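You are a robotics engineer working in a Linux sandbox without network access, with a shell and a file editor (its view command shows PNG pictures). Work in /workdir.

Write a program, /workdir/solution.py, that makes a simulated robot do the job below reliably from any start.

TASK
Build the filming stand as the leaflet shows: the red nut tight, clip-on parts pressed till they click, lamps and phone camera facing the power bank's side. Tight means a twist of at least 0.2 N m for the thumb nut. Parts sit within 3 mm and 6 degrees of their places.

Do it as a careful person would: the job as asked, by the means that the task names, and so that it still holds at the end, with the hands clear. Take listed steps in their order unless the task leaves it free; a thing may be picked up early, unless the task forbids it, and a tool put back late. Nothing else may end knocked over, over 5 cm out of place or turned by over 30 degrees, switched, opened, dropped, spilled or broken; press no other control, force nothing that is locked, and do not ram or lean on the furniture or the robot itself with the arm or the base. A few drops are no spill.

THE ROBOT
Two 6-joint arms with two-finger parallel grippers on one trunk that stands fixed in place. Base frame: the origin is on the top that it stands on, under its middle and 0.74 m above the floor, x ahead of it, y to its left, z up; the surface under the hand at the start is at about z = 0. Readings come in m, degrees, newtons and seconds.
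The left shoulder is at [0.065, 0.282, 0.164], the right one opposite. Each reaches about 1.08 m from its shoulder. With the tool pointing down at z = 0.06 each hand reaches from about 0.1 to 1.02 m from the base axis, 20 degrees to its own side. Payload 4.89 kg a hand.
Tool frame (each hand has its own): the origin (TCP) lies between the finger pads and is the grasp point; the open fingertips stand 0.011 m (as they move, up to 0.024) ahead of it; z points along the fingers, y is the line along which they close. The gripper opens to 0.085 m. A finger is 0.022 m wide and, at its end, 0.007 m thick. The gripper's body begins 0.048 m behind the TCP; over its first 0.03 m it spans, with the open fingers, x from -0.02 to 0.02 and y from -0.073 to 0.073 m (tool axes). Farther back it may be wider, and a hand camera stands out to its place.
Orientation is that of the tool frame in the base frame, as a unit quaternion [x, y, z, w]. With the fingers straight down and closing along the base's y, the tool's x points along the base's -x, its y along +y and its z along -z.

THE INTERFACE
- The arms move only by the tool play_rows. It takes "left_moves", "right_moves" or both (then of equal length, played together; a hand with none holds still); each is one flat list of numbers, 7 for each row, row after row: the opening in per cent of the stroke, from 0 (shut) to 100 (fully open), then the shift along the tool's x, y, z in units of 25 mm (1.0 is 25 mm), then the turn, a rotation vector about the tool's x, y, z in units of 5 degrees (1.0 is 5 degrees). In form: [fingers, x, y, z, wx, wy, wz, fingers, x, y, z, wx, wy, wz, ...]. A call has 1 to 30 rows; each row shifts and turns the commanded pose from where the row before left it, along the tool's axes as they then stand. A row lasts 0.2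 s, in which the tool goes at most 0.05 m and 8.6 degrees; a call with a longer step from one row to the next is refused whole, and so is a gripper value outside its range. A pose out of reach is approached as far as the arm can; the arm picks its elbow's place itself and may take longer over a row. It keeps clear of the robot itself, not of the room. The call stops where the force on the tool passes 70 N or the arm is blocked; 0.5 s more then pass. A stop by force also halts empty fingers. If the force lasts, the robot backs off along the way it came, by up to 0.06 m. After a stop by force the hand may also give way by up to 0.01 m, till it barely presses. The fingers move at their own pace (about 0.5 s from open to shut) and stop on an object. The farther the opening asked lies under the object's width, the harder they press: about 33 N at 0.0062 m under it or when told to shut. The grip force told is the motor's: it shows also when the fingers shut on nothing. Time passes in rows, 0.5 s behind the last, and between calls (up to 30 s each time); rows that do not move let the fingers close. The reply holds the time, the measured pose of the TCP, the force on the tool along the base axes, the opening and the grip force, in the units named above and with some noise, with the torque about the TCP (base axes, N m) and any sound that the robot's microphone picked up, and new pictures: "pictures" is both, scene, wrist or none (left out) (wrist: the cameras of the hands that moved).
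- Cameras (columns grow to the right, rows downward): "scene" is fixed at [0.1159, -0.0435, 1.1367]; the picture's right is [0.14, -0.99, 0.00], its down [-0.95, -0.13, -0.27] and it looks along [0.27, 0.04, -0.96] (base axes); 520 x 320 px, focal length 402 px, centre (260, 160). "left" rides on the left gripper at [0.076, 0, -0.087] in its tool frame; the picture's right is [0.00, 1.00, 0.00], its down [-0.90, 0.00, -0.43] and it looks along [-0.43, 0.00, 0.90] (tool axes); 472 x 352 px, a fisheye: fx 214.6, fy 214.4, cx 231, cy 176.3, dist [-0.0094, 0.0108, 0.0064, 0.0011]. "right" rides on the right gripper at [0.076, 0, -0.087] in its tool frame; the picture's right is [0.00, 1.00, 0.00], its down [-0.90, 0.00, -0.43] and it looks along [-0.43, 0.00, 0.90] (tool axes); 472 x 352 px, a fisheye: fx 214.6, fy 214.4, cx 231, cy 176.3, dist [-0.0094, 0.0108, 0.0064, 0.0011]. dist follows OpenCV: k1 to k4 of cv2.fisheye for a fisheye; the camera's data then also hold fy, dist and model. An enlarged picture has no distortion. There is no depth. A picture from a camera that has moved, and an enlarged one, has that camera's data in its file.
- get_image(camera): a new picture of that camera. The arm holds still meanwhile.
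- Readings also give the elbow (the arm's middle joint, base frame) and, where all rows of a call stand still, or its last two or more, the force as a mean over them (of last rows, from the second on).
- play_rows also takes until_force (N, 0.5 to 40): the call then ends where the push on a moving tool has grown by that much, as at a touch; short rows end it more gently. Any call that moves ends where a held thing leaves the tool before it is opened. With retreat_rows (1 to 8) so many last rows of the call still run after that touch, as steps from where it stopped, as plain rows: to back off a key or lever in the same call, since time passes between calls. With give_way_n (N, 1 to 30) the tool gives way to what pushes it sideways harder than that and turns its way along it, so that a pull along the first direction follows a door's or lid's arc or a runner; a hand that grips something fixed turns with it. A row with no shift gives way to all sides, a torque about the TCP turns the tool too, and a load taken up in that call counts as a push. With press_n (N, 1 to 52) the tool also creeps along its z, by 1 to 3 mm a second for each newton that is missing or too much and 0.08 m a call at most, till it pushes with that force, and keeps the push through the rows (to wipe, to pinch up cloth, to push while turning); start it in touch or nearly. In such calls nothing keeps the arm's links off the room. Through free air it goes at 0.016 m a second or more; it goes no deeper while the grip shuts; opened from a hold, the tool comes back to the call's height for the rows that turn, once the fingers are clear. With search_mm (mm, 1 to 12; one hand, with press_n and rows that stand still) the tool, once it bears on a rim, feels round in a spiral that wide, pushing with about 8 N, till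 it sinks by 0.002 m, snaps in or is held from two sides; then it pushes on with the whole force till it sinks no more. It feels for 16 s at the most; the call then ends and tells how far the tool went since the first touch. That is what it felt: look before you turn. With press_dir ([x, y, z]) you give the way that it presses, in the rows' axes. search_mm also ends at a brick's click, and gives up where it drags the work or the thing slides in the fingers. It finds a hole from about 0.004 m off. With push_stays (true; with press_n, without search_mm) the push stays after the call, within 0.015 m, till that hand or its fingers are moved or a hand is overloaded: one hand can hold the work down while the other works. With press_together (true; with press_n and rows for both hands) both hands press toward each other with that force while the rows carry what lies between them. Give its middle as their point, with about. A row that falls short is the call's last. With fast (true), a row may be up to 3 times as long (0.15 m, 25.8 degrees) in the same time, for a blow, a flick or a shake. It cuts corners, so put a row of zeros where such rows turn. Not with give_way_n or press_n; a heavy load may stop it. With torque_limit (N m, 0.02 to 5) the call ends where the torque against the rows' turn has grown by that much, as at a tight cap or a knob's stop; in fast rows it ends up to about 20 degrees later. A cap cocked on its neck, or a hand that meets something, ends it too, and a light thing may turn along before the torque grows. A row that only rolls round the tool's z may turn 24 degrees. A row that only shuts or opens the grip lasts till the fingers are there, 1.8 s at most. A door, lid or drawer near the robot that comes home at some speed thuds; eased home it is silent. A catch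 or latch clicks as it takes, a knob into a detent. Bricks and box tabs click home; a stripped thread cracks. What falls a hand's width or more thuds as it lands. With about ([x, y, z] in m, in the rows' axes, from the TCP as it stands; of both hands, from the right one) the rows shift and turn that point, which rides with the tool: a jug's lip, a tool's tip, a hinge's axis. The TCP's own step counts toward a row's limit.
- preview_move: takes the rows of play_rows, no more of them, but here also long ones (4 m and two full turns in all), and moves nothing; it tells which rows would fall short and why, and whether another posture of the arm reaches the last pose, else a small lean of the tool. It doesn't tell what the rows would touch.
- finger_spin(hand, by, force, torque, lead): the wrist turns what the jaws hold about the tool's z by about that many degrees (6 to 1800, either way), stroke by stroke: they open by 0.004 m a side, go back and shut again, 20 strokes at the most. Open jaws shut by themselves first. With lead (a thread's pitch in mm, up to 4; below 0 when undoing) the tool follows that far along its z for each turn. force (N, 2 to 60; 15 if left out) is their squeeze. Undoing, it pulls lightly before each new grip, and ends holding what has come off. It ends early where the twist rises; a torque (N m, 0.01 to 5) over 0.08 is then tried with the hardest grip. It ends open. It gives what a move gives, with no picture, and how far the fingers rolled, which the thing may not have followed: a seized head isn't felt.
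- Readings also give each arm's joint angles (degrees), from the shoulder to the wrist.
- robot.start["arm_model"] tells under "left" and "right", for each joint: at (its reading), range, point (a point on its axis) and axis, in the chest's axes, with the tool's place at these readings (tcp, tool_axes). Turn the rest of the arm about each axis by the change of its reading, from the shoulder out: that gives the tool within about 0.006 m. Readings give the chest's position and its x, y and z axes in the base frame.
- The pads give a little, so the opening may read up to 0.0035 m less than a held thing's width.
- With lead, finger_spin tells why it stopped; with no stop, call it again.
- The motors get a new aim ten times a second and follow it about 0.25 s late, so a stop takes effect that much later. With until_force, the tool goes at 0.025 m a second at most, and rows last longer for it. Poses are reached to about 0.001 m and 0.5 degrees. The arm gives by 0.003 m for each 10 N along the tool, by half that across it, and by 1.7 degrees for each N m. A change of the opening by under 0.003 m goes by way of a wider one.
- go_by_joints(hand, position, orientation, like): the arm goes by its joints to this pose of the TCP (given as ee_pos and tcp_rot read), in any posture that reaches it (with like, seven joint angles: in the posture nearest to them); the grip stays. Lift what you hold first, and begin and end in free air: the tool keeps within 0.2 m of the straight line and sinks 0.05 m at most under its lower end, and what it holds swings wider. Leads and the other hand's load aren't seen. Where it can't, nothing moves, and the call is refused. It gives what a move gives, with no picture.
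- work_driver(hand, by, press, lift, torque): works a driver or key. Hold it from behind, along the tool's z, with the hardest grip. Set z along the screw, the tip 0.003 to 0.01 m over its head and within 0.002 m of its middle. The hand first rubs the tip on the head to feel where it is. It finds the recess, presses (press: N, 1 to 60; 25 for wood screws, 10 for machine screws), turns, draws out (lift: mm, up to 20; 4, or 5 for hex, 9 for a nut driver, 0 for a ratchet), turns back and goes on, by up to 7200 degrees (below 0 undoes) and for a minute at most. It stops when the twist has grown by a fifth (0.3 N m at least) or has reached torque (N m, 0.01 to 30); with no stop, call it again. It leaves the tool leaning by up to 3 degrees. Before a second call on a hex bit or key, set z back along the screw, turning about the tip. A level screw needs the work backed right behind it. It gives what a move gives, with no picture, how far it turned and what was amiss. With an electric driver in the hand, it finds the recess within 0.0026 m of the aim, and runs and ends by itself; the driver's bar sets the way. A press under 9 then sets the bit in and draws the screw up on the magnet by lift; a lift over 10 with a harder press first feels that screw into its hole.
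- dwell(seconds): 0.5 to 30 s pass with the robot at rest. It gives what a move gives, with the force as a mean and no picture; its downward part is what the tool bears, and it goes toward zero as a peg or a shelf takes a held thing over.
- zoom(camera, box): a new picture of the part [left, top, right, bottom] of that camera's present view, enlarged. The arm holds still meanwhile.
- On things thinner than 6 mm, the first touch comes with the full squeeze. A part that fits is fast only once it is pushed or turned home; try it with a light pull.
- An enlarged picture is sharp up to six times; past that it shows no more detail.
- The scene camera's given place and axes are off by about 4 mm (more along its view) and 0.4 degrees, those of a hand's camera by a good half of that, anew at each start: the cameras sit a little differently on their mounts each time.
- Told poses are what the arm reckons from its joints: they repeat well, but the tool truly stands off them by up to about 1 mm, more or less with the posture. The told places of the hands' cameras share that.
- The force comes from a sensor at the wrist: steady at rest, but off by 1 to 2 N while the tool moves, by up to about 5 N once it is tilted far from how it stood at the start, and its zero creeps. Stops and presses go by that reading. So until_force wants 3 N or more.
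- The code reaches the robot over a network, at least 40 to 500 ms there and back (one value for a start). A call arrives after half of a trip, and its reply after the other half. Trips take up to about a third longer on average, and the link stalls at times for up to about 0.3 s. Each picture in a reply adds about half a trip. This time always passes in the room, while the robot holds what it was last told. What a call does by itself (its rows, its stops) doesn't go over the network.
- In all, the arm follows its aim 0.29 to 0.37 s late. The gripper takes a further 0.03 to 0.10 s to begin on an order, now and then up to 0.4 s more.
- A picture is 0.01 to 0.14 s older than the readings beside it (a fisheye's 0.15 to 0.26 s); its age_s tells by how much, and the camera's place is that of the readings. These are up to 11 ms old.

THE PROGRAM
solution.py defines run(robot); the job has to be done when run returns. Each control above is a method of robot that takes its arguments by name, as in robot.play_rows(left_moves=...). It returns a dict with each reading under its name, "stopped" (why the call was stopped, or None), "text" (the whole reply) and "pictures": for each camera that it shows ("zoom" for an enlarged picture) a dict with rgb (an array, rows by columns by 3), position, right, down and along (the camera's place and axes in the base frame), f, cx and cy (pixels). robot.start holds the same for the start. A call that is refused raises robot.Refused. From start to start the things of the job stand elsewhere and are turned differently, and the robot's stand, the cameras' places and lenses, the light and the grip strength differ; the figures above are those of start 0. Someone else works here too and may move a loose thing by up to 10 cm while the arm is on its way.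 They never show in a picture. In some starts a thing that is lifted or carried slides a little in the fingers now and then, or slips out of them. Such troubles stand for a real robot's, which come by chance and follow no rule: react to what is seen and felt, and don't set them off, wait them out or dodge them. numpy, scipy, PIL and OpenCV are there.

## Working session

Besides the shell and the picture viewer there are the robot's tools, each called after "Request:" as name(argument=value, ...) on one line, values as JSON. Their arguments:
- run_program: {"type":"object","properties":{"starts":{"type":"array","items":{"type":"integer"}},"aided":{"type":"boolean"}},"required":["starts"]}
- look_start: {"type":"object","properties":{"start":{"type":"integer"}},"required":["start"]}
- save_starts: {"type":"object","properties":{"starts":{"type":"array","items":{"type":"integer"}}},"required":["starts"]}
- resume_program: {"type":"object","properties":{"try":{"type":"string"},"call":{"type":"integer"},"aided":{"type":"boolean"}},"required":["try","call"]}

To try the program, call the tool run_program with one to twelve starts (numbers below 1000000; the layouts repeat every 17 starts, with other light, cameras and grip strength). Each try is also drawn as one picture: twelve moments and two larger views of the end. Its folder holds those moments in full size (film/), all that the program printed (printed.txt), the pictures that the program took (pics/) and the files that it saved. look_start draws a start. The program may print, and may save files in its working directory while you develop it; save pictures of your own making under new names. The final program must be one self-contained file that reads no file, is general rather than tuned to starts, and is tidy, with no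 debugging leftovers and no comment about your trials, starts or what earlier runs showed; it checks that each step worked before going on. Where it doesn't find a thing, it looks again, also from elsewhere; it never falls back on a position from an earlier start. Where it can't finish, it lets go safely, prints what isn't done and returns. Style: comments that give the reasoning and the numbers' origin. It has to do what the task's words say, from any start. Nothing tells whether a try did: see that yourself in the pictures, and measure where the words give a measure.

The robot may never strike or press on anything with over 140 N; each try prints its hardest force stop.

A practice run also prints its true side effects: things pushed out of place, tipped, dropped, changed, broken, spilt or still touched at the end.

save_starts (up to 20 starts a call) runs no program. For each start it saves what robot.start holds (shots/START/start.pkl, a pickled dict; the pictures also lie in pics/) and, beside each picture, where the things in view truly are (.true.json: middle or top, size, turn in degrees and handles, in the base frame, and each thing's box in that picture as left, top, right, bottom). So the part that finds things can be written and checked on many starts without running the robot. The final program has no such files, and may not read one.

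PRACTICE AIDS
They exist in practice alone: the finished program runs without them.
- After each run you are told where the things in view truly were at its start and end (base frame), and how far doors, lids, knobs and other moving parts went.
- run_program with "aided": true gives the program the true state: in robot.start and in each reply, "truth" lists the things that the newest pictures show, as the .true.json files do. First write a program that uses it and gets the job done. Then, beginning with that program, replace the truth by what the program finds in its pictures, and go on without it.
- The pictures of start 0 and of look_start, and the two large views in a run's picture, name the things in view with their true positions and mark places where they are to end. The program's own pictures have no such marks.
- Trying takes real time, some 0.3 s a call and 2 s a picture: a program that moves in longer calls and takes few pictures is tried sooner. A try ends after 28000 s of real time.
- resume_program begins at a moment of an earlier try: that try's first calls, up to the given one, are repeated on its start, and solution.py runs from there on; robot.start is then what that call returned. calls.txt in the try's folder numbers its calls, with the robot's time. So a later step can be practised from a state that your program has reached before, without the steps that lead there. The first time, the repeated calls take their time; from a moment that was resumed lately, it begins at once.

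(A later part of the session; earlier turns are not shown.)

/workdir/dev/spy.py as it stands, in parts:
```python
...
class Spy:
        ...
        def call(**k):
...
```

```bash
cd /workdir
cat dev/p6_arm.py
```

```text
# ----------------------------------------------------------------------------
# Moving one arm
# ----------------------------------------------------------------------------

class Arm:
    """One arm: its readings, what it holds, and its moves."""

    def __init__(self, robot, hand):
        self.robot, self.hand = robot, hand
        self.linkage = Linkage(robot.start, hand)
        self.order = STROKE    # the commanded opening
        self.load = None       # the Thing in the fingers
        self.hold = None       # its pose in the tool frame
        self.width = 0.0       # the opening at which it was gripped
        self.tries = 0         # how many more tries at mounting it this grip is given
        self.sounds = []       # all that was heard during this arm's moves
        self.trail = []        # the poses of its last route
        self.read(robot.start)
        self.aim = self.T      # the commanded pose, as far as it is known

    def read(self, reply):
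        self.reply = reply
        self.T = pose(reply[self.hand + "_ee_pos"],
                      Rotation.from_quat(reply[self.hand + "_tcp_rot"]).as_rotvec())
        self.opening = reply[self.hand + "_opening"]
        self.force = np.array(reply.get(self.hand + "_mean force", reply[self.hand + "_wrist_force"]))
        self.q = np.delete(reply[self.hand + "_joint angles"], 2) * DEG
        self.twist = np.array(reply[self.hand + "_torque"]) @ -self.T[:3, 2]  # against a turn about the fingers
        self.sounds += str(reply.get("heard", "")).replace(",", " ").split()
        if self.load:
            self.load.T = self.T @ self.hold

    def rows(self, poses):
        """Rows that lead from the commanded pose through these poses."""
        rows, at = [], self.aim
        for T in poses:
            step = inv(at) @ T
            rows.append([100 * self.order / STROKE, *step[:3, 3] / 0.025, *turn_of(step) / (5 * DEG)])
            at = T
        return rows

    def play(self, rows, **options):
        moves = {self.hand + "_moves": [float(v) for row in rows for v in row]}
        self.read(self.robot.play_rows(**moves, **options))
        self.check_load()
        return self.reply

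    def check_load(self):
        # Fingers that were told to shut go on shutting once the part is gone.
        gone = "left the" in (self.reply["stopped"] or "")
        if self.load and (gone or self.opening < max(self.width - 0.004, 0.4 * self.width)):
            thing, self.load, self.aim = self.load, None, self.T
            thing.missing = True
            raise Trouble(f"the {thing.name} slipped out of the fingers")

    def follow(self, poses, step=0.04, settle=2, **options):
        """Go through the poses along straight lines. Still rows at the end let the
        arm, which lags by 0.3 s, come to rest. Returns why it stopped, if it did."""
        path, at = [], self.aim
        for T in poses:
            distance, angle = apart(at, T)
            count = max(1, int(np.ceil(max(distance / step, angle / (8 * DEG)))))
            path += [between(at, T, k / count) for k in range(1, count + 1)]
            at = T
        far = apart(self.aim, at)[0] > 0.02 or len(path) > 5
        path += [at] * settle
        while path:
            # The arm lags, so a call that ends in mid-path would leave a wrong reading.
            stopped = self.play(self.rows(path[:30]), **options)["stopped"]
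            self.aim, path = path[:30][-1], path[30:]
            if stopped:
                self.aim = self.T
                return stopped
        if far:
            self.come_to_rest()
            self.aim = self.T
        return None

    def come_to_rest(self):
        """Wait till the arm, which creeps up to its aim for a second or so, stands still."""
        for _ in range(4):
            before = self.T
            self.play(self.rows([self.aim]))
            if apart(before, self.T)[0] < 0.3 * MM:
                return

    def go(self, poses, step=0.04, settle=2, **options):
        """A move through free air, which has to arrive."""
        stopped = self.follow(poses, step, settle, **options)
        distance, angle = apart(self.T, poses[-1])
        if stopped or distance > 0.008 or angle > 4 * DEG:
            self.aim = self.T
            raise Trouble(f"the {self.hand} arm fell short by {distance / MM:.0f} mm ({stopped})")

    def home_in(self, goal, point, tolerance):
        """Bring a point of the tool frame over its place at the goal. The joints
        stick on steps under 1 mm, so each correction goes by way of a small hop."""
        self.go([goal], step=0.01, settle=1)
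        for _ in range(6):
            error = apply(goal, point) - apply(self.T, point)
            if np.hypot(*error[:2]) < tolerance:
                return
            target = moved(self.aim, 0.6 * error)
            self.follow([moved(target, (0.0015, 0.0015, 0.003)), target], settle=2)

    def push(self, depth, force):
        """Sink by up to this depth, till the force grows by so much; the push then
        eases off. At 5 mm a second, the arm's lag adds no more than 5 N to it."""
        return self.follow([raised(self.aim, -depth)], step=MM, until_force=force)

    def roll(self, angle, step, lead=0.0, **options):
        """Turn about the fingers in steps of this size, advancing by the lead for each turn."""
        angles = np.linspace(0, angle, int(np.ceil(abs(angle) / step)) + 1)[1:]
        poses = [self.aim @ flat(0, 0, lead * a / (2 * np.pi), a) for a in angles]
        stopped = self.play(self.rows(poses + poses[-1:] * 2), **options)["stopped"]
        self.aim = self.T if stopped else poses[-1]
        return stopped

    def set_fingers(self, opening):
        self.order = float(np.clip(opening, 0, STROKE))
        self.play(self.rows([self.aim]))

    def preview(self, poses):
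        """What the robot itself says of a path (30 rows at most)."""
        picks = np.unique(np.linspace(0, len(poses) - 1, 30).round().astype(int))
        moves = [float(v) for row in self.rows([poses[k] for k in picks]) for v in row]
        return self.robot.preview_move(**{self.hand + "_moves": moves})["text"]

    def reaches(self, poses):
        return "fall short" not in self.preview(poses)


# ----------------------------------------------------------------------------
# Keeping clear: of the things, the table, the post and the other arm
# ----------------------------------------------------------------------------

LINK_GAP = 0.008    # kept round the links, whose outline is known to about 5 mm
TRAVEL_GAP = 0.018  # kept round the gripper and its load in transit, where corners are cut
ARM_GAP = 0.015     # kept between the arms
CARRY = 0.016       # a row's step with a load: at 0.08 m a second, nothing is flung if it slips
# How many balls stand for each link: base, shoulder, upper arm, elbow, forearm, three of the wrist
BALLS = (4, 4, 12, 4, 13, 6, 5, 5)
LINK_OF_BALL = np.repeat(np.arange(len(BALLS)), BALLS)
SHARE_OF_BALL = np.concatenate([np.linspace(0, 1, n) for n in BALLS])[:, None]


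def ball_gap(a, b):
    """The least gap between two sets of balls (rows of x, y, z, radius)."""
    return (cdist(a[:, :3], b[:, :3]) - a[:, 3:] - b[:, 3]).min()


class Posture:
    """An arm with its tool at a pose: balls along the links, and points on the
    gripper and on its load. q is None where the pose is out of reach."""

    def __init__(self, arm, T, opening, load=None, hold=None, q=None):
        self.T = T
        self.q = arm.linkage.joints(T) if q is None else q
        if self.q is None:
            return
        _, ends, radii = arm.linkage.forward(self.q)
        ends = ends[LINK_OF_BALL]
        self.links = np.column_stack([ends[:, 0] + SHARE_OF_BALL * (ends[:, 1] - ends[:, 0]), radii[LINK_OF_BALL]])
        self.hand = apply(T, gripper(round(opening / MM))[1])
        self.cargo = apply(T @ hold, load.skin) if load else np.zeros((0, 3))
        points = np.vstack([self.hand[::7], self.cargo[::7]])
        self.tool = np.column_stack([points, np.full(len(points), 0.006)])
        self.balls = np.vstack([self.links, self.tool])
        # The gap between the arm's two ends
        self.own_gap = ball_gap(np.vstack([self.links[LINK_OF_BALL > 4], self.tool]), self.links[LINK_OF_BALL < 3])


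def shape_gap(shape, T, points, radii=0.0, within=0.05):
    """The least gap between a shape and points or balls; no more than 'within' is told."""
    local = apply(inv(T), points)
    radii = np.broadcast_to(radii, len(points))
    near = (np.abs(local - shape.centre) - (shape.high - shape.centre)).max(1) - radii < within
    return min(within, (shape.distance(local[near]) - radii[near]).min()) if near.any() else within


class Room:
    """Both arms and all things, and ways for an arm to go between them."""

    def __init__(self, robot):
        self.robot = robot
        self.arms = {hand: Arm(robot, hand) for hand in HANDS}
        self.things = {name: Thing(name) for name in NAMES}
        # The shoulders hang low enough to sweep the column over, so they swing no
        # farther out than they stood until it has been looked for.
        self.least_swing = {arm: arm.q[0] - 2 * DEG for arm in self.arms.values()}

    def other(self, arm):
        return self.arms["left" if arm.hand == "right" else "right"]

    def around(self, *skip):
        """(shape, pose) of each thing whose place is known, but for these."""
        return [(t.shape, t.T) for t in self.things.values() if not t.missing and t not in skip]

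    def standing(self, *skip):
        return self.around(*skip, *(arm.load for arm in self.arms.values()))

    def family(self, thing):
        """A thing and all that is mounted on it."""
        family = [thing]
        for name in STEPS:
            if self.things[name].host in family:
                family.append(self.things[name])
        return family

    def whole(self, thing):
        """These as one thing."""
        whole = Thing(*(member.name for member in self.family(thing)))
        whole.T = thing.T
        return whole

    def shift(self, thing, T):
        """Note a thing's new pose; what is mounted on it goes with it."""
        for member in self.family(thing)[1:]:
            member.T = T @ inv(thing.T) @ member.T
        thing.T, thing.missing = T, False

    def posture(self, arm, T=None):
        """The arm as it stands, or with its tool at T."""
        opening = arm.width if arm.load else max(arm.opening, arm.order)
        if T is None:
            return Posture(arm, arm.T, opening, arm.load, arm.hold, arm.q)
        return Posture(arm, T, opening, arm.load, arm.hold)

    def gap(self, arm, posture, things):
        """The gap round the gripper and its load; negative where they or
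        a link would touch anything but the other arm's moving links."""
        if posture.q is None or posture.q[0] < self.least_swing.get(arm, -np.pi):
            return -1.0
        links = posture.links
        moving, reach = links[LINK_OF_BALL > 0], posture.balls
        base = self.other(arm).linkage.base
        other_base = np.array([[base[0], base[1], z, 0.066] for z in (0, 0.06, 0.12, 0.18)])
        # The wall stands behind the leaflet, and other furniture beyond the table's ends.
        if (min(posture.own_gap, ball_gap(reach, other_base), (moving[:, 2] - moving[:, 3]).min()) < LINK_GAP
                or ball_gap(posture.tool, links[LINK_OF_BALL == 4]) < 0
                or (reach[:, 0] + reach[:, 3]).max() > 0.76 or (abs(reach[:, 1]) + reach[:, 3]).max() > 0.78):
            return -1.0
        points = np.vstack([posture.hand, posture.cargo])
        least = min(0.05, points[:, 2].min() + 0.7 * MM)  # the pads may graze the table
        # The shoulder touches things about 2 cm before its housing seems to.
        radii = moving[:, 3] + 0.022 * (LINK_OF_BALL[LINK_OF_BALL > 0] == 1)
        for shape, T in things + POST:
            to = apply(T, shape.centre)
            if (np.linalg.norm(moving[:, :3] - to, axis=1) - radii).min() < shape.reach + LINK_GAP:
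                need = LINK_GAP if shape.high[2] + T[2, 3] > 0.085 else 0.0
                left = shape_gap(shape, T, moving[:, :3], radii, LINK_GAP)
                # An arm that stands closer than that already may still move away.
                if left < need and left < shape_gap(shape, T, self.posture(arm).links[LINK_OF_BALL > 0, :3], radii) - MM:
                    return -1.0
            if np.linalg.norm(to - posture.T[:3, 3]) < shape.reach + 0.25:
                least = min(least, shape_gap(shape, T, points, within=least))
                if least <= 0:
                    return -1.0
        return least

    def sweep(self, arm, start, end):
        """Poses from start to end with the joints turning evenly, which keeps them
        within their ranges and bows the path round the arm's base."""
        a, b = arm.linkage.joints(start), arm.linkage.joints(end)
        if a is None or b is None:
            return None
        count = int(max(apart(start, end)[0] / 0.03, np.abs(b - a).max() / (7 * DEG))) + 1
        poses = []
        for s in np.linspace(0, 1, count + 1):
            T = arm.linkage.forward(a + s * (b - a))[0]
            T[2, 3] = (1 - s) * start[2, 3] + s * end[2, 3]
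            poses.append(T)
        return poses

    def allows(self, arm, T):
        """Whether the robot's own guard, which keeps the hand 1 to 4 cm off the arm's
        base and the post, lets the tool come down to a pose, with 4 mm to spare."""
        posture = self.posture(arm, T)
        if posture.q is None:
            return False
        post = min(shape_gap(shape, at, posture.balls[:, :3], posture.balls[:, 3]) for shape, at in POST)
        bases = [np.array([[*other.linkage.base, 0.066]]) for other in self.arms.values()]
        if min(posture.own_gap, post, ball_gap(posture.tool, np.vstack(bases))) > 0.045:
            return True
        near = T @ pose((0, 0, -0.1))
        across = self.sweep(arm, arm.T, raised(near, max(0, 0.35 - near[2, 3]))) or []
        towards = arm.linkage.base if posture.own_gap < post else np.zeros(3)
        path = across[::3] + across[-1:] + [near, T, moved(T, 0.004 * unit((towards - T[:3, 3]) * (1, 1, 0)))]
        return "robot's body" not in arm.preview(path)

    def routes(self, arm, goal):
        """Clear paths to the goal, each with the poses at which it was checked. First come those that go up,
        across and down, the lowest first; then those that begin by the way the arm came; then roundabout ones."""
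        start, things, dice = arm.T, self.standing(), np.random.default_rng(1)
        ends = [self.posture(arm), self.posture(arm, goal)]
        if self.gap(arm, ends[1], things) < 0.5 * MM:
            return
        # Someone may have moved a loose part, so an empty hand passes over the height
        # of all of them. A load is kept low, where it can't come to harm.
        floor = 0.022 + max([0.07] + [self.things[name].shape.high[2] for name in STEPS if not self.things[name].host])
        lows = [p.T[2, 3] + (0.03 if arm.load else floor) - np.vstack([p.hand, p.cargo])[:, 2].min() for p in ends]
        if apart(start, goal)[0] < 0.04:
            lows = [min(start[2, 3], goal[2, 3])] * 2

        def climb(T, height, slant=0):
            """Straight up or, by the slant's share, back along the fingers."""
            way = (0, 0, 1 - slant) - slant * T[:3, 2]
            rise = max(height - T[2, 3], 0)
            return [moved(T, way * dz / max(way[2], 0.4)) for dz in np.linspace(0, rise, int(rise / 0.025) + 2)[1:]]

        def clear(poses, need):
            return all(self.gap(arm, self.posture(arm, T), things) >= need for T in poses)

        def candidates():
            for height in np.arange(max(lows), 0.56, 0.03):
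                yield climb(start, height), [], climb(goal, height)
            if arm.trail and apart(arm.trail[-1], start)[0] < 0.1:
                for rise, count in itertools.product((0, 0.03, 0.06), range(8, len(arm.trail) + 7, 7)):
                    back = [raised(T, rise) for T in arm.trail[::-1][:count]]
                    yield back, [], climb(goal, back[-1][2, 3])
            for k in range(120):
                roll = np.interp(dice.random(), (0, 1), (ends[0].q[5], ends[1].q[5]))
                via = self.pose_by_base(arm, *dice.uniform((0, 0.25, 0.2), (70 * DEG, 0.55, 0.5)), roll)
                # From under the bar, the way out is sideways.
                aside = [moved(start, shift) for shift in np.linspace(0, (*dice.normal(0, 0.04, 2), 0), 5)[:1 + k % 2 * 4]]
                up, down = (climb(T, low + dice.exponential(0.08), dice.integers(3) / 2) for T, low in zip((aside[-1], goal), lows))
                yield aside[1:] + up, [via] * (k % 3 > 0), down

        for up, vias, down in candidates():
            down = down[::-1] + [goal]
            if not (clear(up[-1:] + down[:1], TRAVEL_GAP) and clear(up + down, 0.5 * MM)):
                continue
            stops = up[-1:] + vias + down[:1]
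            legs = [self.sweep(arm, a, b) for a, b in zip(stops, stops[1:])]
            if None in legs:
                continue
            across = sum(legs, [])
            if clear(across[::2], TRAVEL_GAP):
                # A repeated pose is a still row, which keeps the corner from being cut.
                yield up + up[-1:] + across[1:] + down[:1] + [goal], up + across + down

    @staticmethod
    def pose_by_base(arm, swing, out, height, roll):
        """The tool pointing down, with the arm swung inwards and its wrist rolled so far."""
        link = arm.linkage
        local = apply(flat(0, 0, 0, swing), (out, link.offset, 0)) * link.mirror
        return tool_down((*(link.base + local)[:2], height), (swing - roll) * link.mirror[1])

    def parks(self, arm, balls):
        """Poses at which the arm is out of the way of these balls, the roomiest first."""
        roll, things, found = np.clip(arm.q[5], -160 * DEG, 160 * DEG), self.standing(), []
        for height, out, swing in itertools.product((0.45, 0.65), (0.4, 0.26), (-20, 0, -45, 20, 45, 70)):
            posture = self.posture(arm, self.pose_by_base(arm, swing * DEG, out, height, roll))
            if self.gap(arm, posture, things) > TRAVEL_GAP:
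                found.append((min(ball_gap(posture.balls, balls), 0.07), posture.T))
        return [T for gap, T in sorted(found, key=lambda pair: -pair[0]) if gap > ARM_GAP + 0.01]

    def has_room(self, arm, postures):
        """Whether the other arm could stand clear of these postures."""
        other, balls = self.other(arm), np.vstack([p.balls for p in postures])
        return ball_gap(self.posture(other).balls, balls) > ARM_GAP + 0.01 or bool(self.parks(other, balls))

    def make_way(self, arm, poses, need=ARM_GAP):
        """Park the other arm, unless it holds something, if it is in the way of the tool at these poses."""
        other, postures = self.other(arm), [self.posture(arm, T) for T in poses]
        balls = np.vstack([p.balls for p in postures if p.q is not None])
        if ball_gap(self.posture(other).balls, balls) > need:
            return True
        return not other.load and self.park(other, balls, 8)

    def passes(self, arm, poses):
        """Whether the tool at these poses keeps clear of the other arm as that stands."""
        balls = self.posture(self.other(arm)).balls
        return all(p.q is None or ball_gap(p.balls, balls) > ARM_GAP for p in (self.posture(arm, T) for T in poses))

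    def travel(self, arm, goal, then=()):
        """Take the tool to the goal. 'then' holds the poses that come after it,
        for which the other arm has to make way as well."""
        then = list(then)
        for retreat in (False, True) if all(self.allows(arm, T) for T in [goal] + then[-1:]) else ():
            # Where the arms block each other, this one first draws back to its own side.
            if retreat and not self.park(arm):
                break
            for k, (path, checked) in zip(range(30), self.routes(arm, goal)):
                poses = checked[::2] + [goal] + then
                if (self.make_way(arm, poses) if k in (0, 6) else self.passes(arm, poses)) and arm.reaches(path + then):
                    self.descend(arm, path)
                    arm.trail = checked
                    return
        raise NoWay(f"the {arm.hand} arm finds no clear way to {np.round(goal[:3, 3], 2)}")

    @staticmethod
    def descend(arm, path):
        """Follow a route. A load comes down the last 8 cm gently, in case the stand has been moved."""
        if not arm.load:
            return arm.go(path, step=0.045)
        drop = max(apart(*path[-2:])[0], 0.08)
        arm.go(path[:-1] + [between(path[-1], path[-2], 0.08 / drop)], step=CARRY, settle=1)
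        arm.go(path[-1:], step=0.005, until_force=10)

    def park(self, arm, avoid=np.zeros((0, 4)), most=100):
        """Take the arm up and away from the other one and from these balls; False if there is no way."""
        for park in self.parks(arm, np.vstack([self.posture(self.other(arm)).balls, avoid]))[:4]:
            for path, checked in itertools.islice(self.routes(arm, park), most):
                if self.passes(arm, checked) and arm.reaches(path):
                    arm.go(path, step=CARRY if arm.load else 0.045)
                    return True
        return False
```

```bash
cd /workdir; cat dev/p8_find.py dev/p9_scout.py
```

```text
# ----------------------------------------------------------------------------
# Finding a thing whose place is not known: very many poses are guessed and rated
# roughly, the best are improved by small random changes, and then fitted properly
# ----------------------------------------------------------------------------

TABLE = (0.0, -0.58, 0.72, 0.58)  # the part of the table that is searched: x and y, from and to
SAMPLES = 256                     # so many points on a shape's faces and on its edges rate a pose at the most
BINS = 6                          # an edge's direction in a picture is told to 30 degrees


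def scatter(count):
    """Points in the unit square of which any first few lie evenly (the R2 sequence)."""
    return np.arange(1, count + 1)[:, None] * (0.7548776662, 0.5698402910) % 1


def sphere(count):
    height, angle = 2 * scatter(count)[:, 0] - 1, 2 * np.pi * scatter(count)[:, 1]
    return np.column_stack([np.sqrt(1 - height ** 2)[:, None] * np.column_stack([np.cos(angle), np.sin(angle)]), height])


DIRECTIONS = sphere(300)  # about 12 degrees apart
FLIPS = np.array([(-1, -1, 1), (1, -1, -1), (-1, 1, -1)])  # half turns about z, x and y


@functools.cache
def aspects(shape):
    """For each direction, what is seen of a shape from there (about its centre): points on the faces,
    on the edges and a step along these; the faces' solids; and what each of the points counts."""
    points, solids, weights = [], [], []
    for d in DIRECTIONS:
        eye, across = shape.centre + (0.3 + shape.reach) * d, unit(np.cross(d, (0.3, 0.5, 0.8)))
        rays = shape.centre + shape.reach * (2 * scatter(2500) - 1) @ [across, np.cross(d, across)] - eye
        depth, solid = shape.first_hit(eye, eye + rays, 0.0)
        hits = np.flatnonzero(np.isfinite(depth))
        faces = np.resize(hits, SAMPLES)
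        p, tangent, outline = shape.edges(eye)
        weight = np.linalg.norm(np.cross(tangent, d), axis=1) * np.where(outline, 1.0, 0.5)
        edges = np.searchsorted(np.cumsum(weight), scatter(SAMPLES)[:, 0] * weight.sum())
        points.append([eye + depth[faces, None] * rays[faces], p[edges], p[edges] + MM * tangent[edges]])
        solids.append(solid[faces])
        weights.append((len(hits), weight.sum()))
    return (np.array(points) - shape.centre).astype(np.float32), np.array(solids), weights / np.mean(weights, axis=0)


class Clues:
    """What one view says for and against a shape at each pixel, given the other things."""

    def __init__(self, view, shape, others):
        self.view, self.shape = view, shape
        self.depth = view.backdrop(others)
        names, self.layer = np.unique(shape.tints, return_inverse=True)
        # A tint counts for a pose only where nothing else accounts for it, and its absence against.
        shown = np.array([view.tints[name] for name in names], np.float32) / 255
        news = [0 if name in ("pale", "bright", "glass") else view.open_table([(s, T) for s, T in others if {name, "ink"} & set(s.tints)])
                for name in names]
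        self.faces = np.array([tint * new - (1 - tint) for tint, new in zip(shown, news)])

    def rate(self, R, at, count):
        """For poses (axes, centre): the evidence summed over so many samples, and how much was in view."""
        view, (points, solids, weights) = self.view, aspects(self.shape)
        k = (np.einsum("nij,ni->nj", R, view.eye - at) @ DIRECTIONS.T).argmax(1)
        axes = (view.T[:3, :3].T @ R).transpose(0, 2, 1).astype(np.float32)
        local = points[k, :, :count] @ axes[:, None] + apply(inv(view.T), at).astype(np.float32)[:, None, None]
        pixels = local[..., :2] / np.maximum(local[..., 2:], 0.01) * view.f + view.centre.astype(np.float32)
        along = pixels[:, 2] - pixels[:, 1]
        bins = np.rint(np.arctan2(along[..., 1], along[..., 0]) * (BINS / np.pi)).astype(int) % BINS
        column, row = (np.clip(pixels[:, :2, :, i] + 0.5, 0, view.size[i] - 1).astype(int) for i in (0, 1))
        depth = self.depth[row, column]
        seen = local[:, :2, :, 2] < depth + 0.006
        faces = self.faces[self.layer[solids[k, :count]], row[:, 0], column[:, 0]] * seen[:, 0]
        edges = (view.creases[bins, row[:, 1], column[:, 1]] / np.float32(128) - 0.4) * seen[:, 1]
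        # Edges count only as far as the tints between them are right.
        right = 1 + np.minimum(faces, 0).sum(1) / (seen[:, 0].sum(1) + 1e-9)
        return weights[k, 0] * faces.mean(1) + weights[k, 1] * edges.mean(1) * right, (depth > 0).mean((1, 2))


def rate(clues, R, at, count):
    """The mean evidence for each pose in the views that show it; one view alone isn't trusted in full."""
    total, views = np.zeros(len(at)), np.ones(len(at))
    for clue in clues:
        near = clue.view.shows(at, clue.shape.reach)
        if near.any():
            evidence, framed = clue.rate(R[near], at[near], count)
            total[near] += evidence
            views[near] += framed
    return total / views


class Relief:
    """A map of the height of the highest of these things, or of the table."""

    def __init__(self, things):
        self.upper = np.zeros((450, 540), np.float32)
        for shape, T in things:
            points = apply(T, shape.skin(0.003))
            np.maximum.at(self.upper, self.cells(points), points[:, 2])
        self.lower = cv2.erode(self.upper, np.ones((5, 5)))

    @staticmethod
    def cells(points):
        return tuple(np.clip((points[..., k] + margin) / 0.003, 0, size - 1).astype(int)
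                     for k, margin, size in ((0, 0.3, 450), (1, 0.8, 540)))

    def sunk(self, points):
        """How deep each point lies under the map, at least and at most."""
        cells = self.cells(points)
        return [heights[cells] - points[..., 2] for heights in (self.lower, self.upper)]


def guesses(shape, clues, others, area, rests, yaws):
    """The likeliest poses of a shape, the best first. It stands as in one of the rests,
    turned within the yaws, or without rests it lies in any way on anything."""
    dice = np.random.default_rng(0)
    skin = dice.permutation(shape.skin(0.006) - shape.centre)[:150]
    # It may lie under the bar as well as on it.
    low = [(s, T) for s, T in others if T[2, 3] < 0.1 and s is not SHAPES["bar"]]
    grounds = [] if rests else [Relief(others), Relief(low)]

    def sunk(R, at):
        return np.array([ground.sunk(skin @ R.transpose(0, 2, 1) + at[:, None]) for ground in grounds])

    def draw(xy):
        count = len(xy)
        spin = Rotation.from_rotvec(np.outer(dice.uniform(*yaws, count), (0, 0, 1)))
        if rests:
            rest = np.array(rests)[dice.integers(len(rests), size=count)]
            return spin.as_matrix() @ rest[:, :3, :3], np.column_stack([xy, rest[:, 2, :3] @ shape.centre + rest[:, 2, 3]])
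        # Half of the guesses lie flat on a face, the others lean.
        lean = Rotation.from_rotvec(dice.normal(0, 25 * DEG, (count, 3)) * dice.integers(2, size=(count, 1)))
        R = (spin * lean * Rotation.create_group("O")[dice.integers(24, size=count)]).as_matrix()
        heights = sunk(R, np.pad(xy, ((0, 0), (0, 1)))).max(-1).reshape(4, count)
        return R, np.column_stack([xy, np.choose(dice.integers(4, size=count), heights)])

    def distinct(R, at, ratings, count, distance, angle):
        chosen, free = [], np.ones(len(at), bool)
        while len(chosen) < count and free.any():
            chosen.append(np.where(free, ratings, -np.inf).argmax())
            free &= ((np.linalg.norm(at - at[chosen[-1]], axis=1) > distance)
                     | ((R * R[chosen[-1]]).sum((1, 2)) < 1 + 2 * np.cos(angle) - 1e-6))
        return R[chosen], at[chosen]

    size = min(shape.reach, 0.06)
    effort = 1 if rests else 3
    R, at = draw(area[:2] + scatter(12000 * effort) * np.subtract(area[2:], area[:2]))
    sites = distinct(R, at, rate(clues, R, at, 24), 12 * effort, 0.7 * size, np.pi)[1]
    sites = [draw(site[:2] + dice.normal(0, 0.004 + size / 4, (700 * effort, 2))) for site in sites]
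    sites = [distinct(R, at, rate(clues, R, at, 32), 4 + 2 * effort, 0.01, 25 * DEG) for R, at in sites]
    R, at = (np.concatenate(column) for column in zip(*sites))
    shift, turn = ((1, 1, 0), (0, 0, 1)) if rests else ((1, 1, 1), (1, 1, 1))
    for k, step in enumerate(np.geomspace(0.006, 0.0006, 16)):
        if k == 8 and np.ptp(yaws) > np.pi:  # The parts look much the same turned round or over, so that is tried with the best.
            over = [(R[:4] * signs, at[:4] + (R[:4] - R[:4] * signs) @ skin.mean(0)) for signs in FLIPS[:1 if rests else 3]]
            R, at = (np.concatenate(column) for column in zip((R, at), *over))
        steps = step * dice.uniform(0.3, 1.3, (len(at), 32, 1)) * (np.arange(32) > 0)[:, None]
        turns = (steps * dice.normal(size=(len(at), 32, 3)) * turn).reshape(-1, 3) * 1.5 / shape.reach
        R = Rotation.from_rotvec(turns).as_matrix() @ np.repeat(R, 32, axis=0)
        at = (at[:, None] + steps * dice.normal(size=(len(at), 32, 3)) * shift).reshape(-1, 3)
        ratings = rate(clues, R, at, 64 if k < 11 else 128)
        if grounds:  # It doesn't hover, and only a little of it can sink into a slot.
            least, most = sunk(R, at).swapaxes(0, 1)
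            ratings -= 30 * (np.maximum(least, 0).mean(-1) + np.maximum(-most.max(-1) - 0.002, 0)).min(0)
        best = ratings.reshape(-1, 32).argmax(1) + 32 * np.arange(len(at) // 32)
        R, at = distinct(R[best], at[best], ratings[best], max(8, int(0.78 * len(best))), 0.004, 10 * DEG)
    return [pose(a, Rotation.from_matrix(r).as_rotvec()) @ pose(-shape.centre) for r, a in zip(R, at)]


def likeness(shape, T, views, others=()):
    """0 to 1: how well the pictures show each of the shape's tints where it should be."""
    skin, shares = shape.skin(0.004), {}
    points = apply(T, skin)
    for view in views:
        pixels = view.project(points)
        seen = view.inside(pixels)
        seen[seen] = ~view.blocked(points[seen], others)
        if seen.any():
            eye = apply(inv(T), view.eye)
            depth, solid = shape.first_hit(eye, skin[seen], 0.0)
            # Points near the outline are left out: a ray must pass through 1.5 mm of the thing.
            solid_enough = np.isfinite(depth) & np.isfinite(shape.first_hit(eye, skin[seen], 0.7 * MM)[0])
            for tint in set(shape.tints[solid[solid_enough]]):
                at = pixels[seen][solid_enough & (shape.tints[solid] == tint)]
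                shares.setdefault(tint, []).extend(sample(view.tints[tint], at) / 255)
    weights = [min(len(values), 20) for values in shares.values()]
    return np.average([np.mean(values) for values in shares.values()], weights=weights) if shares else 0.0


def laid_level(thing, T):
    """The pose into which a thing at T would settle on a level surface at its lowest point."""
    middle, hull = thing.skin.mean(0), ConvexHull(thing.skin).equations
    down = hull[:, :3] @ T[:3, :3].T
    angles = np.arccos(np.clip(-down[:, 2], -1, 1))
    # Of the faces of its hull that are nearly below, it takes the one that lets its middle sink lowest.
    k = (-hull @ (*middle, 1) + 0.002 * angles + (angles > angles.min() + 20 * DEG)).argmin()
    centre = apply(T, middle)
    T = pose(centre, unit(np.cross(down[k], (0, 0, -1))) * angles[k]) @ pose(-centre) @ T
    low = apply(T, thing.skin)[:, 2].min()
    return raised(T, -low) if low < 0.005 else T


def settle(thing, T, views, others, askew):
    """The fit of a thing that stands level, or else lies askew, within a few mm of the pose T."""
    shape = thing.shape
    turn, spans = 0.003 / shape.reach, dict(x=0.003, y=0.003, z=0.0004)
    if askew:
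        spans.update(z=0.003, rx=2 * turn, ry=turn)
    if not shape.round.all() or not askew and abs(T[2, 2]) < 0.9:
        spans.update(rz=turn)
    axes = pose(apply(T, shape.centre), turn_of(T) if askew else (0, 0, 0))
    return Fit(shape, T, views, freedoms(axes, **spans), others, searched=0)


def locate(thing, views, others, area, rests):
    """The likeliest pose of the thing in these pictures, and its merit (0 to 1)."""
    shape, found = thing.shape, []
    clues, yaws = [Clues(view, shape, others) for view in views], (-np.pi, np.pi)
    if thing.kind == "leaflet":  # it stands at the back and faces the robot
        area, yaws = (0.5, *area[1:]), (-130 * DEG, -50 * DEG)
    for guess in guesses(shape, clues, others, area, rests, yaws):
        near = [view for view in views if view.shows(apply(guess, shape.centre), shape.reach)]
        for start, askew in [(guess, thing.kind == "bar")] if rests else [(laid_level(thing, guess), False), (guess, True)]:
            fit = settle(thing, start, near, others, askew)
            points = apply(fit.T, thing.skin)
            gaps = np.min([np.full(len(points), 1.0)] + [s.distance(apply(inv(T), points)) for s, T in others], axis=0)
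            # It can't be inside anything, and only leans where it has something to lean on.
            trust = 1 - 0.6 * ramp(np.mean(gaps < -0.002), 0.03, 0.3)
            trust *= 1 if rests or not askew else 0.95 if gaps.min() < 0.004 else 0.7
            rating = trust * rate(clues, fit.T[None, :3, :3], apply(fit.T, shape.centre)[None], SAMPLES)[0]
            merit = fit.score * likeness(shape, fit.T, near, others)
            # Where nothing tells top from bottom, it is taken to be upright.
            found.append((rating * np.sqrt(merit) * (1 + 0.03 * fit.T[2, 2]), merit * min(1.0, rating / 0.3), fit.T))
    return max(found, key=lambda find: find[0])


# ----------------------------------------------------------------------------
# Looking for things and measuring them
# ----------------------------------------------------------------------------

FOUND = 0.24  # the merit from which a find counts: true ones get 0.3 to 0.8, look-alikes under 0.2
SHARP = 0.4   # the same for the support of a fit in a close-up
# Large things first, since what they hide and what they explain helps with the small ones
SEARCH_ORDER = ("leaflet", "foot", "bar", "block", "bar rest", "left lamp", "right lamp", "cradle", "microphone",
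                "power bank", "nut", "windshield", "phone", "blue filter", "orange filter", "column")
# Six patches that cover the table, each small enough for one undistorted picture
TILES = [np.array([(x + a * 0.18, y + b * 0.2, 0.03) for a in (-1, 0, 1) for b in (-1, 0, 1)])
         for x in (0.19, 0.53) for y in (-0.37, 0, 0.37)]


def square(centre, half):
    """The part of the table within so much of a point."""
    return (*np.maximum(centre[:2] - half, TABLE[:2]), *np.minimum(centre[:2] + half, TABLE[2:]))


def is_level(T):
    return abs(T[2, :3]).max() > np.cos(2 * DEG)


class Scout:
    """Keeps the room's things where the hand cameras show them."""

    def __init__(self, room):
        self.room, self.eyes = room, Eyes(room)

    @staticmethod
    def lookout(at):
        """A tool pose there whose camera faces the middle of the table."""
        return tool_down(at, 0, np.arctan2(0.38 - at[0], 0.55) - 10 * DEG)

    def overview(self, unsure):
        """Pictures of the table: by each hand of its own side, and by both of the whole.
        The unsure arms first look at their fingertips again, now against another background."""
        room, views = self.room, []
        homes = {arm: self.lookout(room.pose_by_base(arm, arm.q[0], 0.42, 0.44, 0)[:3, 3]) for arm in room.arms.values()}
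        for arm, home in homes.items():
            arm.go([raised(arm.T, max(0, 0.40 - arm.T[2, 3])), home])
            room.least_swing[arm] = min(room.least_swing[arm], arm.q[0] - 2 * DEG)
            if arm in unsure:
                self.eyes.calibrate(arm)
        for arm in homes:
            views += [self.eyes.close_up(arm.hand, tile, 0) for tile in TILES if tile[4, 1] * arm.linkage.base[1] >= 0]
        for arm, spot in zip(homes, ((0.28, 0.04, 0.42), (0.49, -0.02, 0.44))):
            if self.visit(arm, self.lookout(spot)):
                views += [self.eyes.close_up(arm.hand, tile, 0) for tile in TILES]
                self.visit(arm, homes[arm])
        return views

    def survey(self):
        room = self.room
        unsure = [arm for arm in room.arms.values() if not self.eyes.calibrate(arm)]
        views = self.overview(unsure)
        for name in SEARCH_ORDER:
            self.spot(room.things[name], views, self.whereabouts(room.things[name]))
        for name in ("column", "foot", "block", *STEPS):
            if room.things[name].missing:
                self.find(room.things[name])
            room.least_swing = {}
        # The bar lies on its rest, and may hide nearly all of it.
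        bar, rest = room.things["bar"], room.things["bar rest"]
        if rest.missing or shape_gap(rest.shape, rest.T, bar.points) > 0.008:
            room.shift(rest, flat(*bar.centre[:2], 0, yaw_of(bar.T)))

    def whereabouts(self, thing):
        """The area in which a thing is looked for first: the flat parts stand in the block, the bar's rest by the bar."""
        beside = self.room.things["bar" if thing.kind == "bar rest" else "block"]
        if beside.missing or thing.kind not in ("bar rest", *THIN):
            return TABLE
        return square(beside.centre, beside.shape.reach)

    def visit(self, arm, T):
        """Go to a place to look from, if there is a clear way."""
        if self.room.gap(arm, self.room.posture(arm, T), self.room.standing()) < TRAVEL_GAP:
            return False
        try:
            self.room.travel(arm, T)
        except NoWay:
            return False
        return True

    def spot(self, thing, views, area, fallen=False):
        """Search an area of these pictures for a thing that stands as it did at first or, if it may have fallen, anyhow."""
        if not views:
            return False
        whole, others = self.room.whole(thing), self.room.around(*self.room.family(thing))
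        ways = [RESTS.get(thing.kind, [np.eye(4)])] + [None] * fallen
        _, merit, T = max((locate(whole, views, others, area, rests) for rests in ways), key=lambda find: find[0])
        if thing.shape.round.all() and abs(T[2, 2]) < 0.9:  # A round part that lies is gripped along its y, so that is set level.
            T = T @ flat(0, 0, 0, np.arctan2(T[2, 1], T[2, 0]))
        if merit >= FOUND:
            self.room.shift(thing, T)
        return merit >= FOUND

    def circle(self, centre, half):
        """Pictures of all within so much of a point, from up to three sides."""
        patch = centre + half * np.array([(a, b, 0) for a in (-1, 0, 1) for b in (-1, 0, 1)])
        arms = sorted(self.room.arms.values(), key=lambda arm: (arm.load is not None, -centre[1] * arm.linkage.base[1]))
        views = []
        for side in (0, 120, -120):
            for arm, height, turn in itertools.product(arms, 0.1 + 0.8 * half + np.array([0, 0.07, 0.14]), (0, 40, -40)):
                if self.visit(arm, flat(*centre, (side + turn) * DEG) @ tool_down((-0.055, 0, height), 0, 15 * DEG)):
                    views.append(self.eyes.close_up(arm.hand, patch, 0))
                    break
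        return views

    def find(self, thing):
        """Look for a missing thing: about its last place first, then all over the table. What
        is found is looked at again from closer by, which tells how it lies and that it is no look-alike."""
        centres, fallen = [tile[4] for tile in TILES], thing.name in STEPS
        if thing.T is not None:
            last = np.array((*thing.centre[:2], 0.03))
            centres = [last] + sorted(centres, key=lambda centre: np.linalg.norm(centre - last))
        for centre in centres:
            views = self.circle(centre, 0.17)
            if self.spot(thing, views, square(centre, 0.24), fallen):
                views += self.circle(thing.centre, min(thing.shape.reach + 0.03, 0.15))
                if self.spot(thing, views, square(thing.centre, 0.02), fallen):
                    return self.review(thing, views)
                thing.missing = True
        raise Hopeless(f"the {thing.name} is nowhere to be seen")

    def review(self, cause, views):
        """A falling part may have knocked others near it aside; note where these pictures show them."""
        for thing in self.room.things.values():
            loose = thing.name in STEPS and not (thing.host or thing.missing or thing is cause)
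            if loose and np.linalg.norm(thing.centre - cause.centre) < 0.15 + thing.shape.reach:
                fit = settle(thing, thing.T, views, self.room.around(thing), not is_level(thing.T))
                if fit.seen > 0.5 and fit.score * likeness(thing.shape, fit.T, views, self.room.around(thing)) < FOUND:
                    self.spot(thing, views, square(thing.centre, 0.12), fallen=True)

    def look(self, arm, thing, focus):
        """Close-ups of a thing about a point of it: of a large one a wide and a narrow one."""
        distance = np.linalg.norm(thing.points - focus, axis=1)
        reaches = (0.13, 0.035) if thing.shape.reach > 0.09 else (0.13,)
        return [self.eyes.close_up(arm.hand, thing.points[distance < reach]) for reach in reaches]

    def fit(self, thing, views, axes=None, searched=3, **spans):
        """Fit a thing to pictures, within these spans of its noted pose: along and
        about the given axes, or else the level ones that lie along the thing."""
        axes = pose(thing.centre, (0, 0, yaw_of(thing.T)) if axes is None else turn_of(axes))
        if thing.shape.round.all() and abs(axes[:3, 2] @ thing.T[:3, 2]) > 0.9:
            searched -= "rz" in list(spans)[:searched]
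            spans.pop("rz", None)
        noted = self.room.things[thing.name]
        others = self.room.around(*([thing] if thing is noted else self.room.family(noted)))
        return Fit(thing.shape, thing.T, views, freedoms(axes, **spans), others, searched)

    def confirm(self, arm, thing, focus=None):
        """Set a standing thing's pose right by a close look; False if it isn't there. A mounted
        part is found first as one with the bar or the foot, whose many edges rule out mix-ups."""
        base = thing
        while base.host and base.name != "bar":
            base = base.host
        whole = self.room.whole(base)
        views = self.look(arm, whole, thing.centre if focus is None else focus)
        spans = dict(x=0.006, y=0.006, rz=min(0.006 / whole.shape.reach, 12 * DEG), z=0.0005)
        if base.kind == "bar":  # it may lie askew on its rest, and has some play on the column
            spans.update(rz=4 * DEG, z=0.002, rx=3 * DEG, ry=1 * DEG)
        elif not is_level(base.T):
            spans.update(z=0.0015, rx=3 * DEG, ry=3 * DEG)
        fit = self.fit(whole, views, **spans)
        if fit.support < SHARP:
            return False
        self.room.shift(base, fit.T)
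        if base is not thing:
            fit = self.fit(thing, views[-1:], x=0.0015, y=0.0015, rz=2 * DEG, z=0.0003)
            if fit.support >= SHARP:
                self.room.shift(thing, fit.T)
        return True

    def shows_in_place(self, arm, thing):
        """Whether a mounted part is seen at its noted place, from where the hand is or else from round about."""
        def agree(views):
            fit = self.fit(thing, views, x=0.0015, y=0.0015, z=0.001, rx=2 * DEG, ry=2 * DEG, rz=2 * DEG)
            distance, angle = apart(fit.T, thing.T)
            return fit.seen > 0.3 and fit.score > 0.55 and distance < 0.004 and angle < 5 * DEG

        return agree(self.look(arm, thing, thing.centre)) or agree(self.circle(thing.centre, thing.shape.reach + 0.01))

    def look_in_hand(self, arm):
        """Note how the held part sits; False if it can't be made out.

        One picture tells distance badly (1 to 2 mm), so the hold that follows from
        the grip stays unless the part has slid and another fits clearly better."""
        thing, views = arm.load, self.look(arm, arm.load, arm.load.centre)
        kept = self.fit(thing, views, arm.T, x=0.6 * MM, y=0.4 * MM, z=0.2 * MM, ry=0.2 * DEG)
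        free = self.fit(thing, views, arm.T, 4, x=0.008, z=0.008, ry=12 * DEG, y=0.6 * MM, rx=0.5 * DEG, rz=0.5 * DEG)
        best = free if free.score > kept.score + 0.12 else kept
        if best.score >= SHARP:
            arm.hold, thing.T = inv(arm.T) @ best.T, best.T
        return best.score >= SHARP
```

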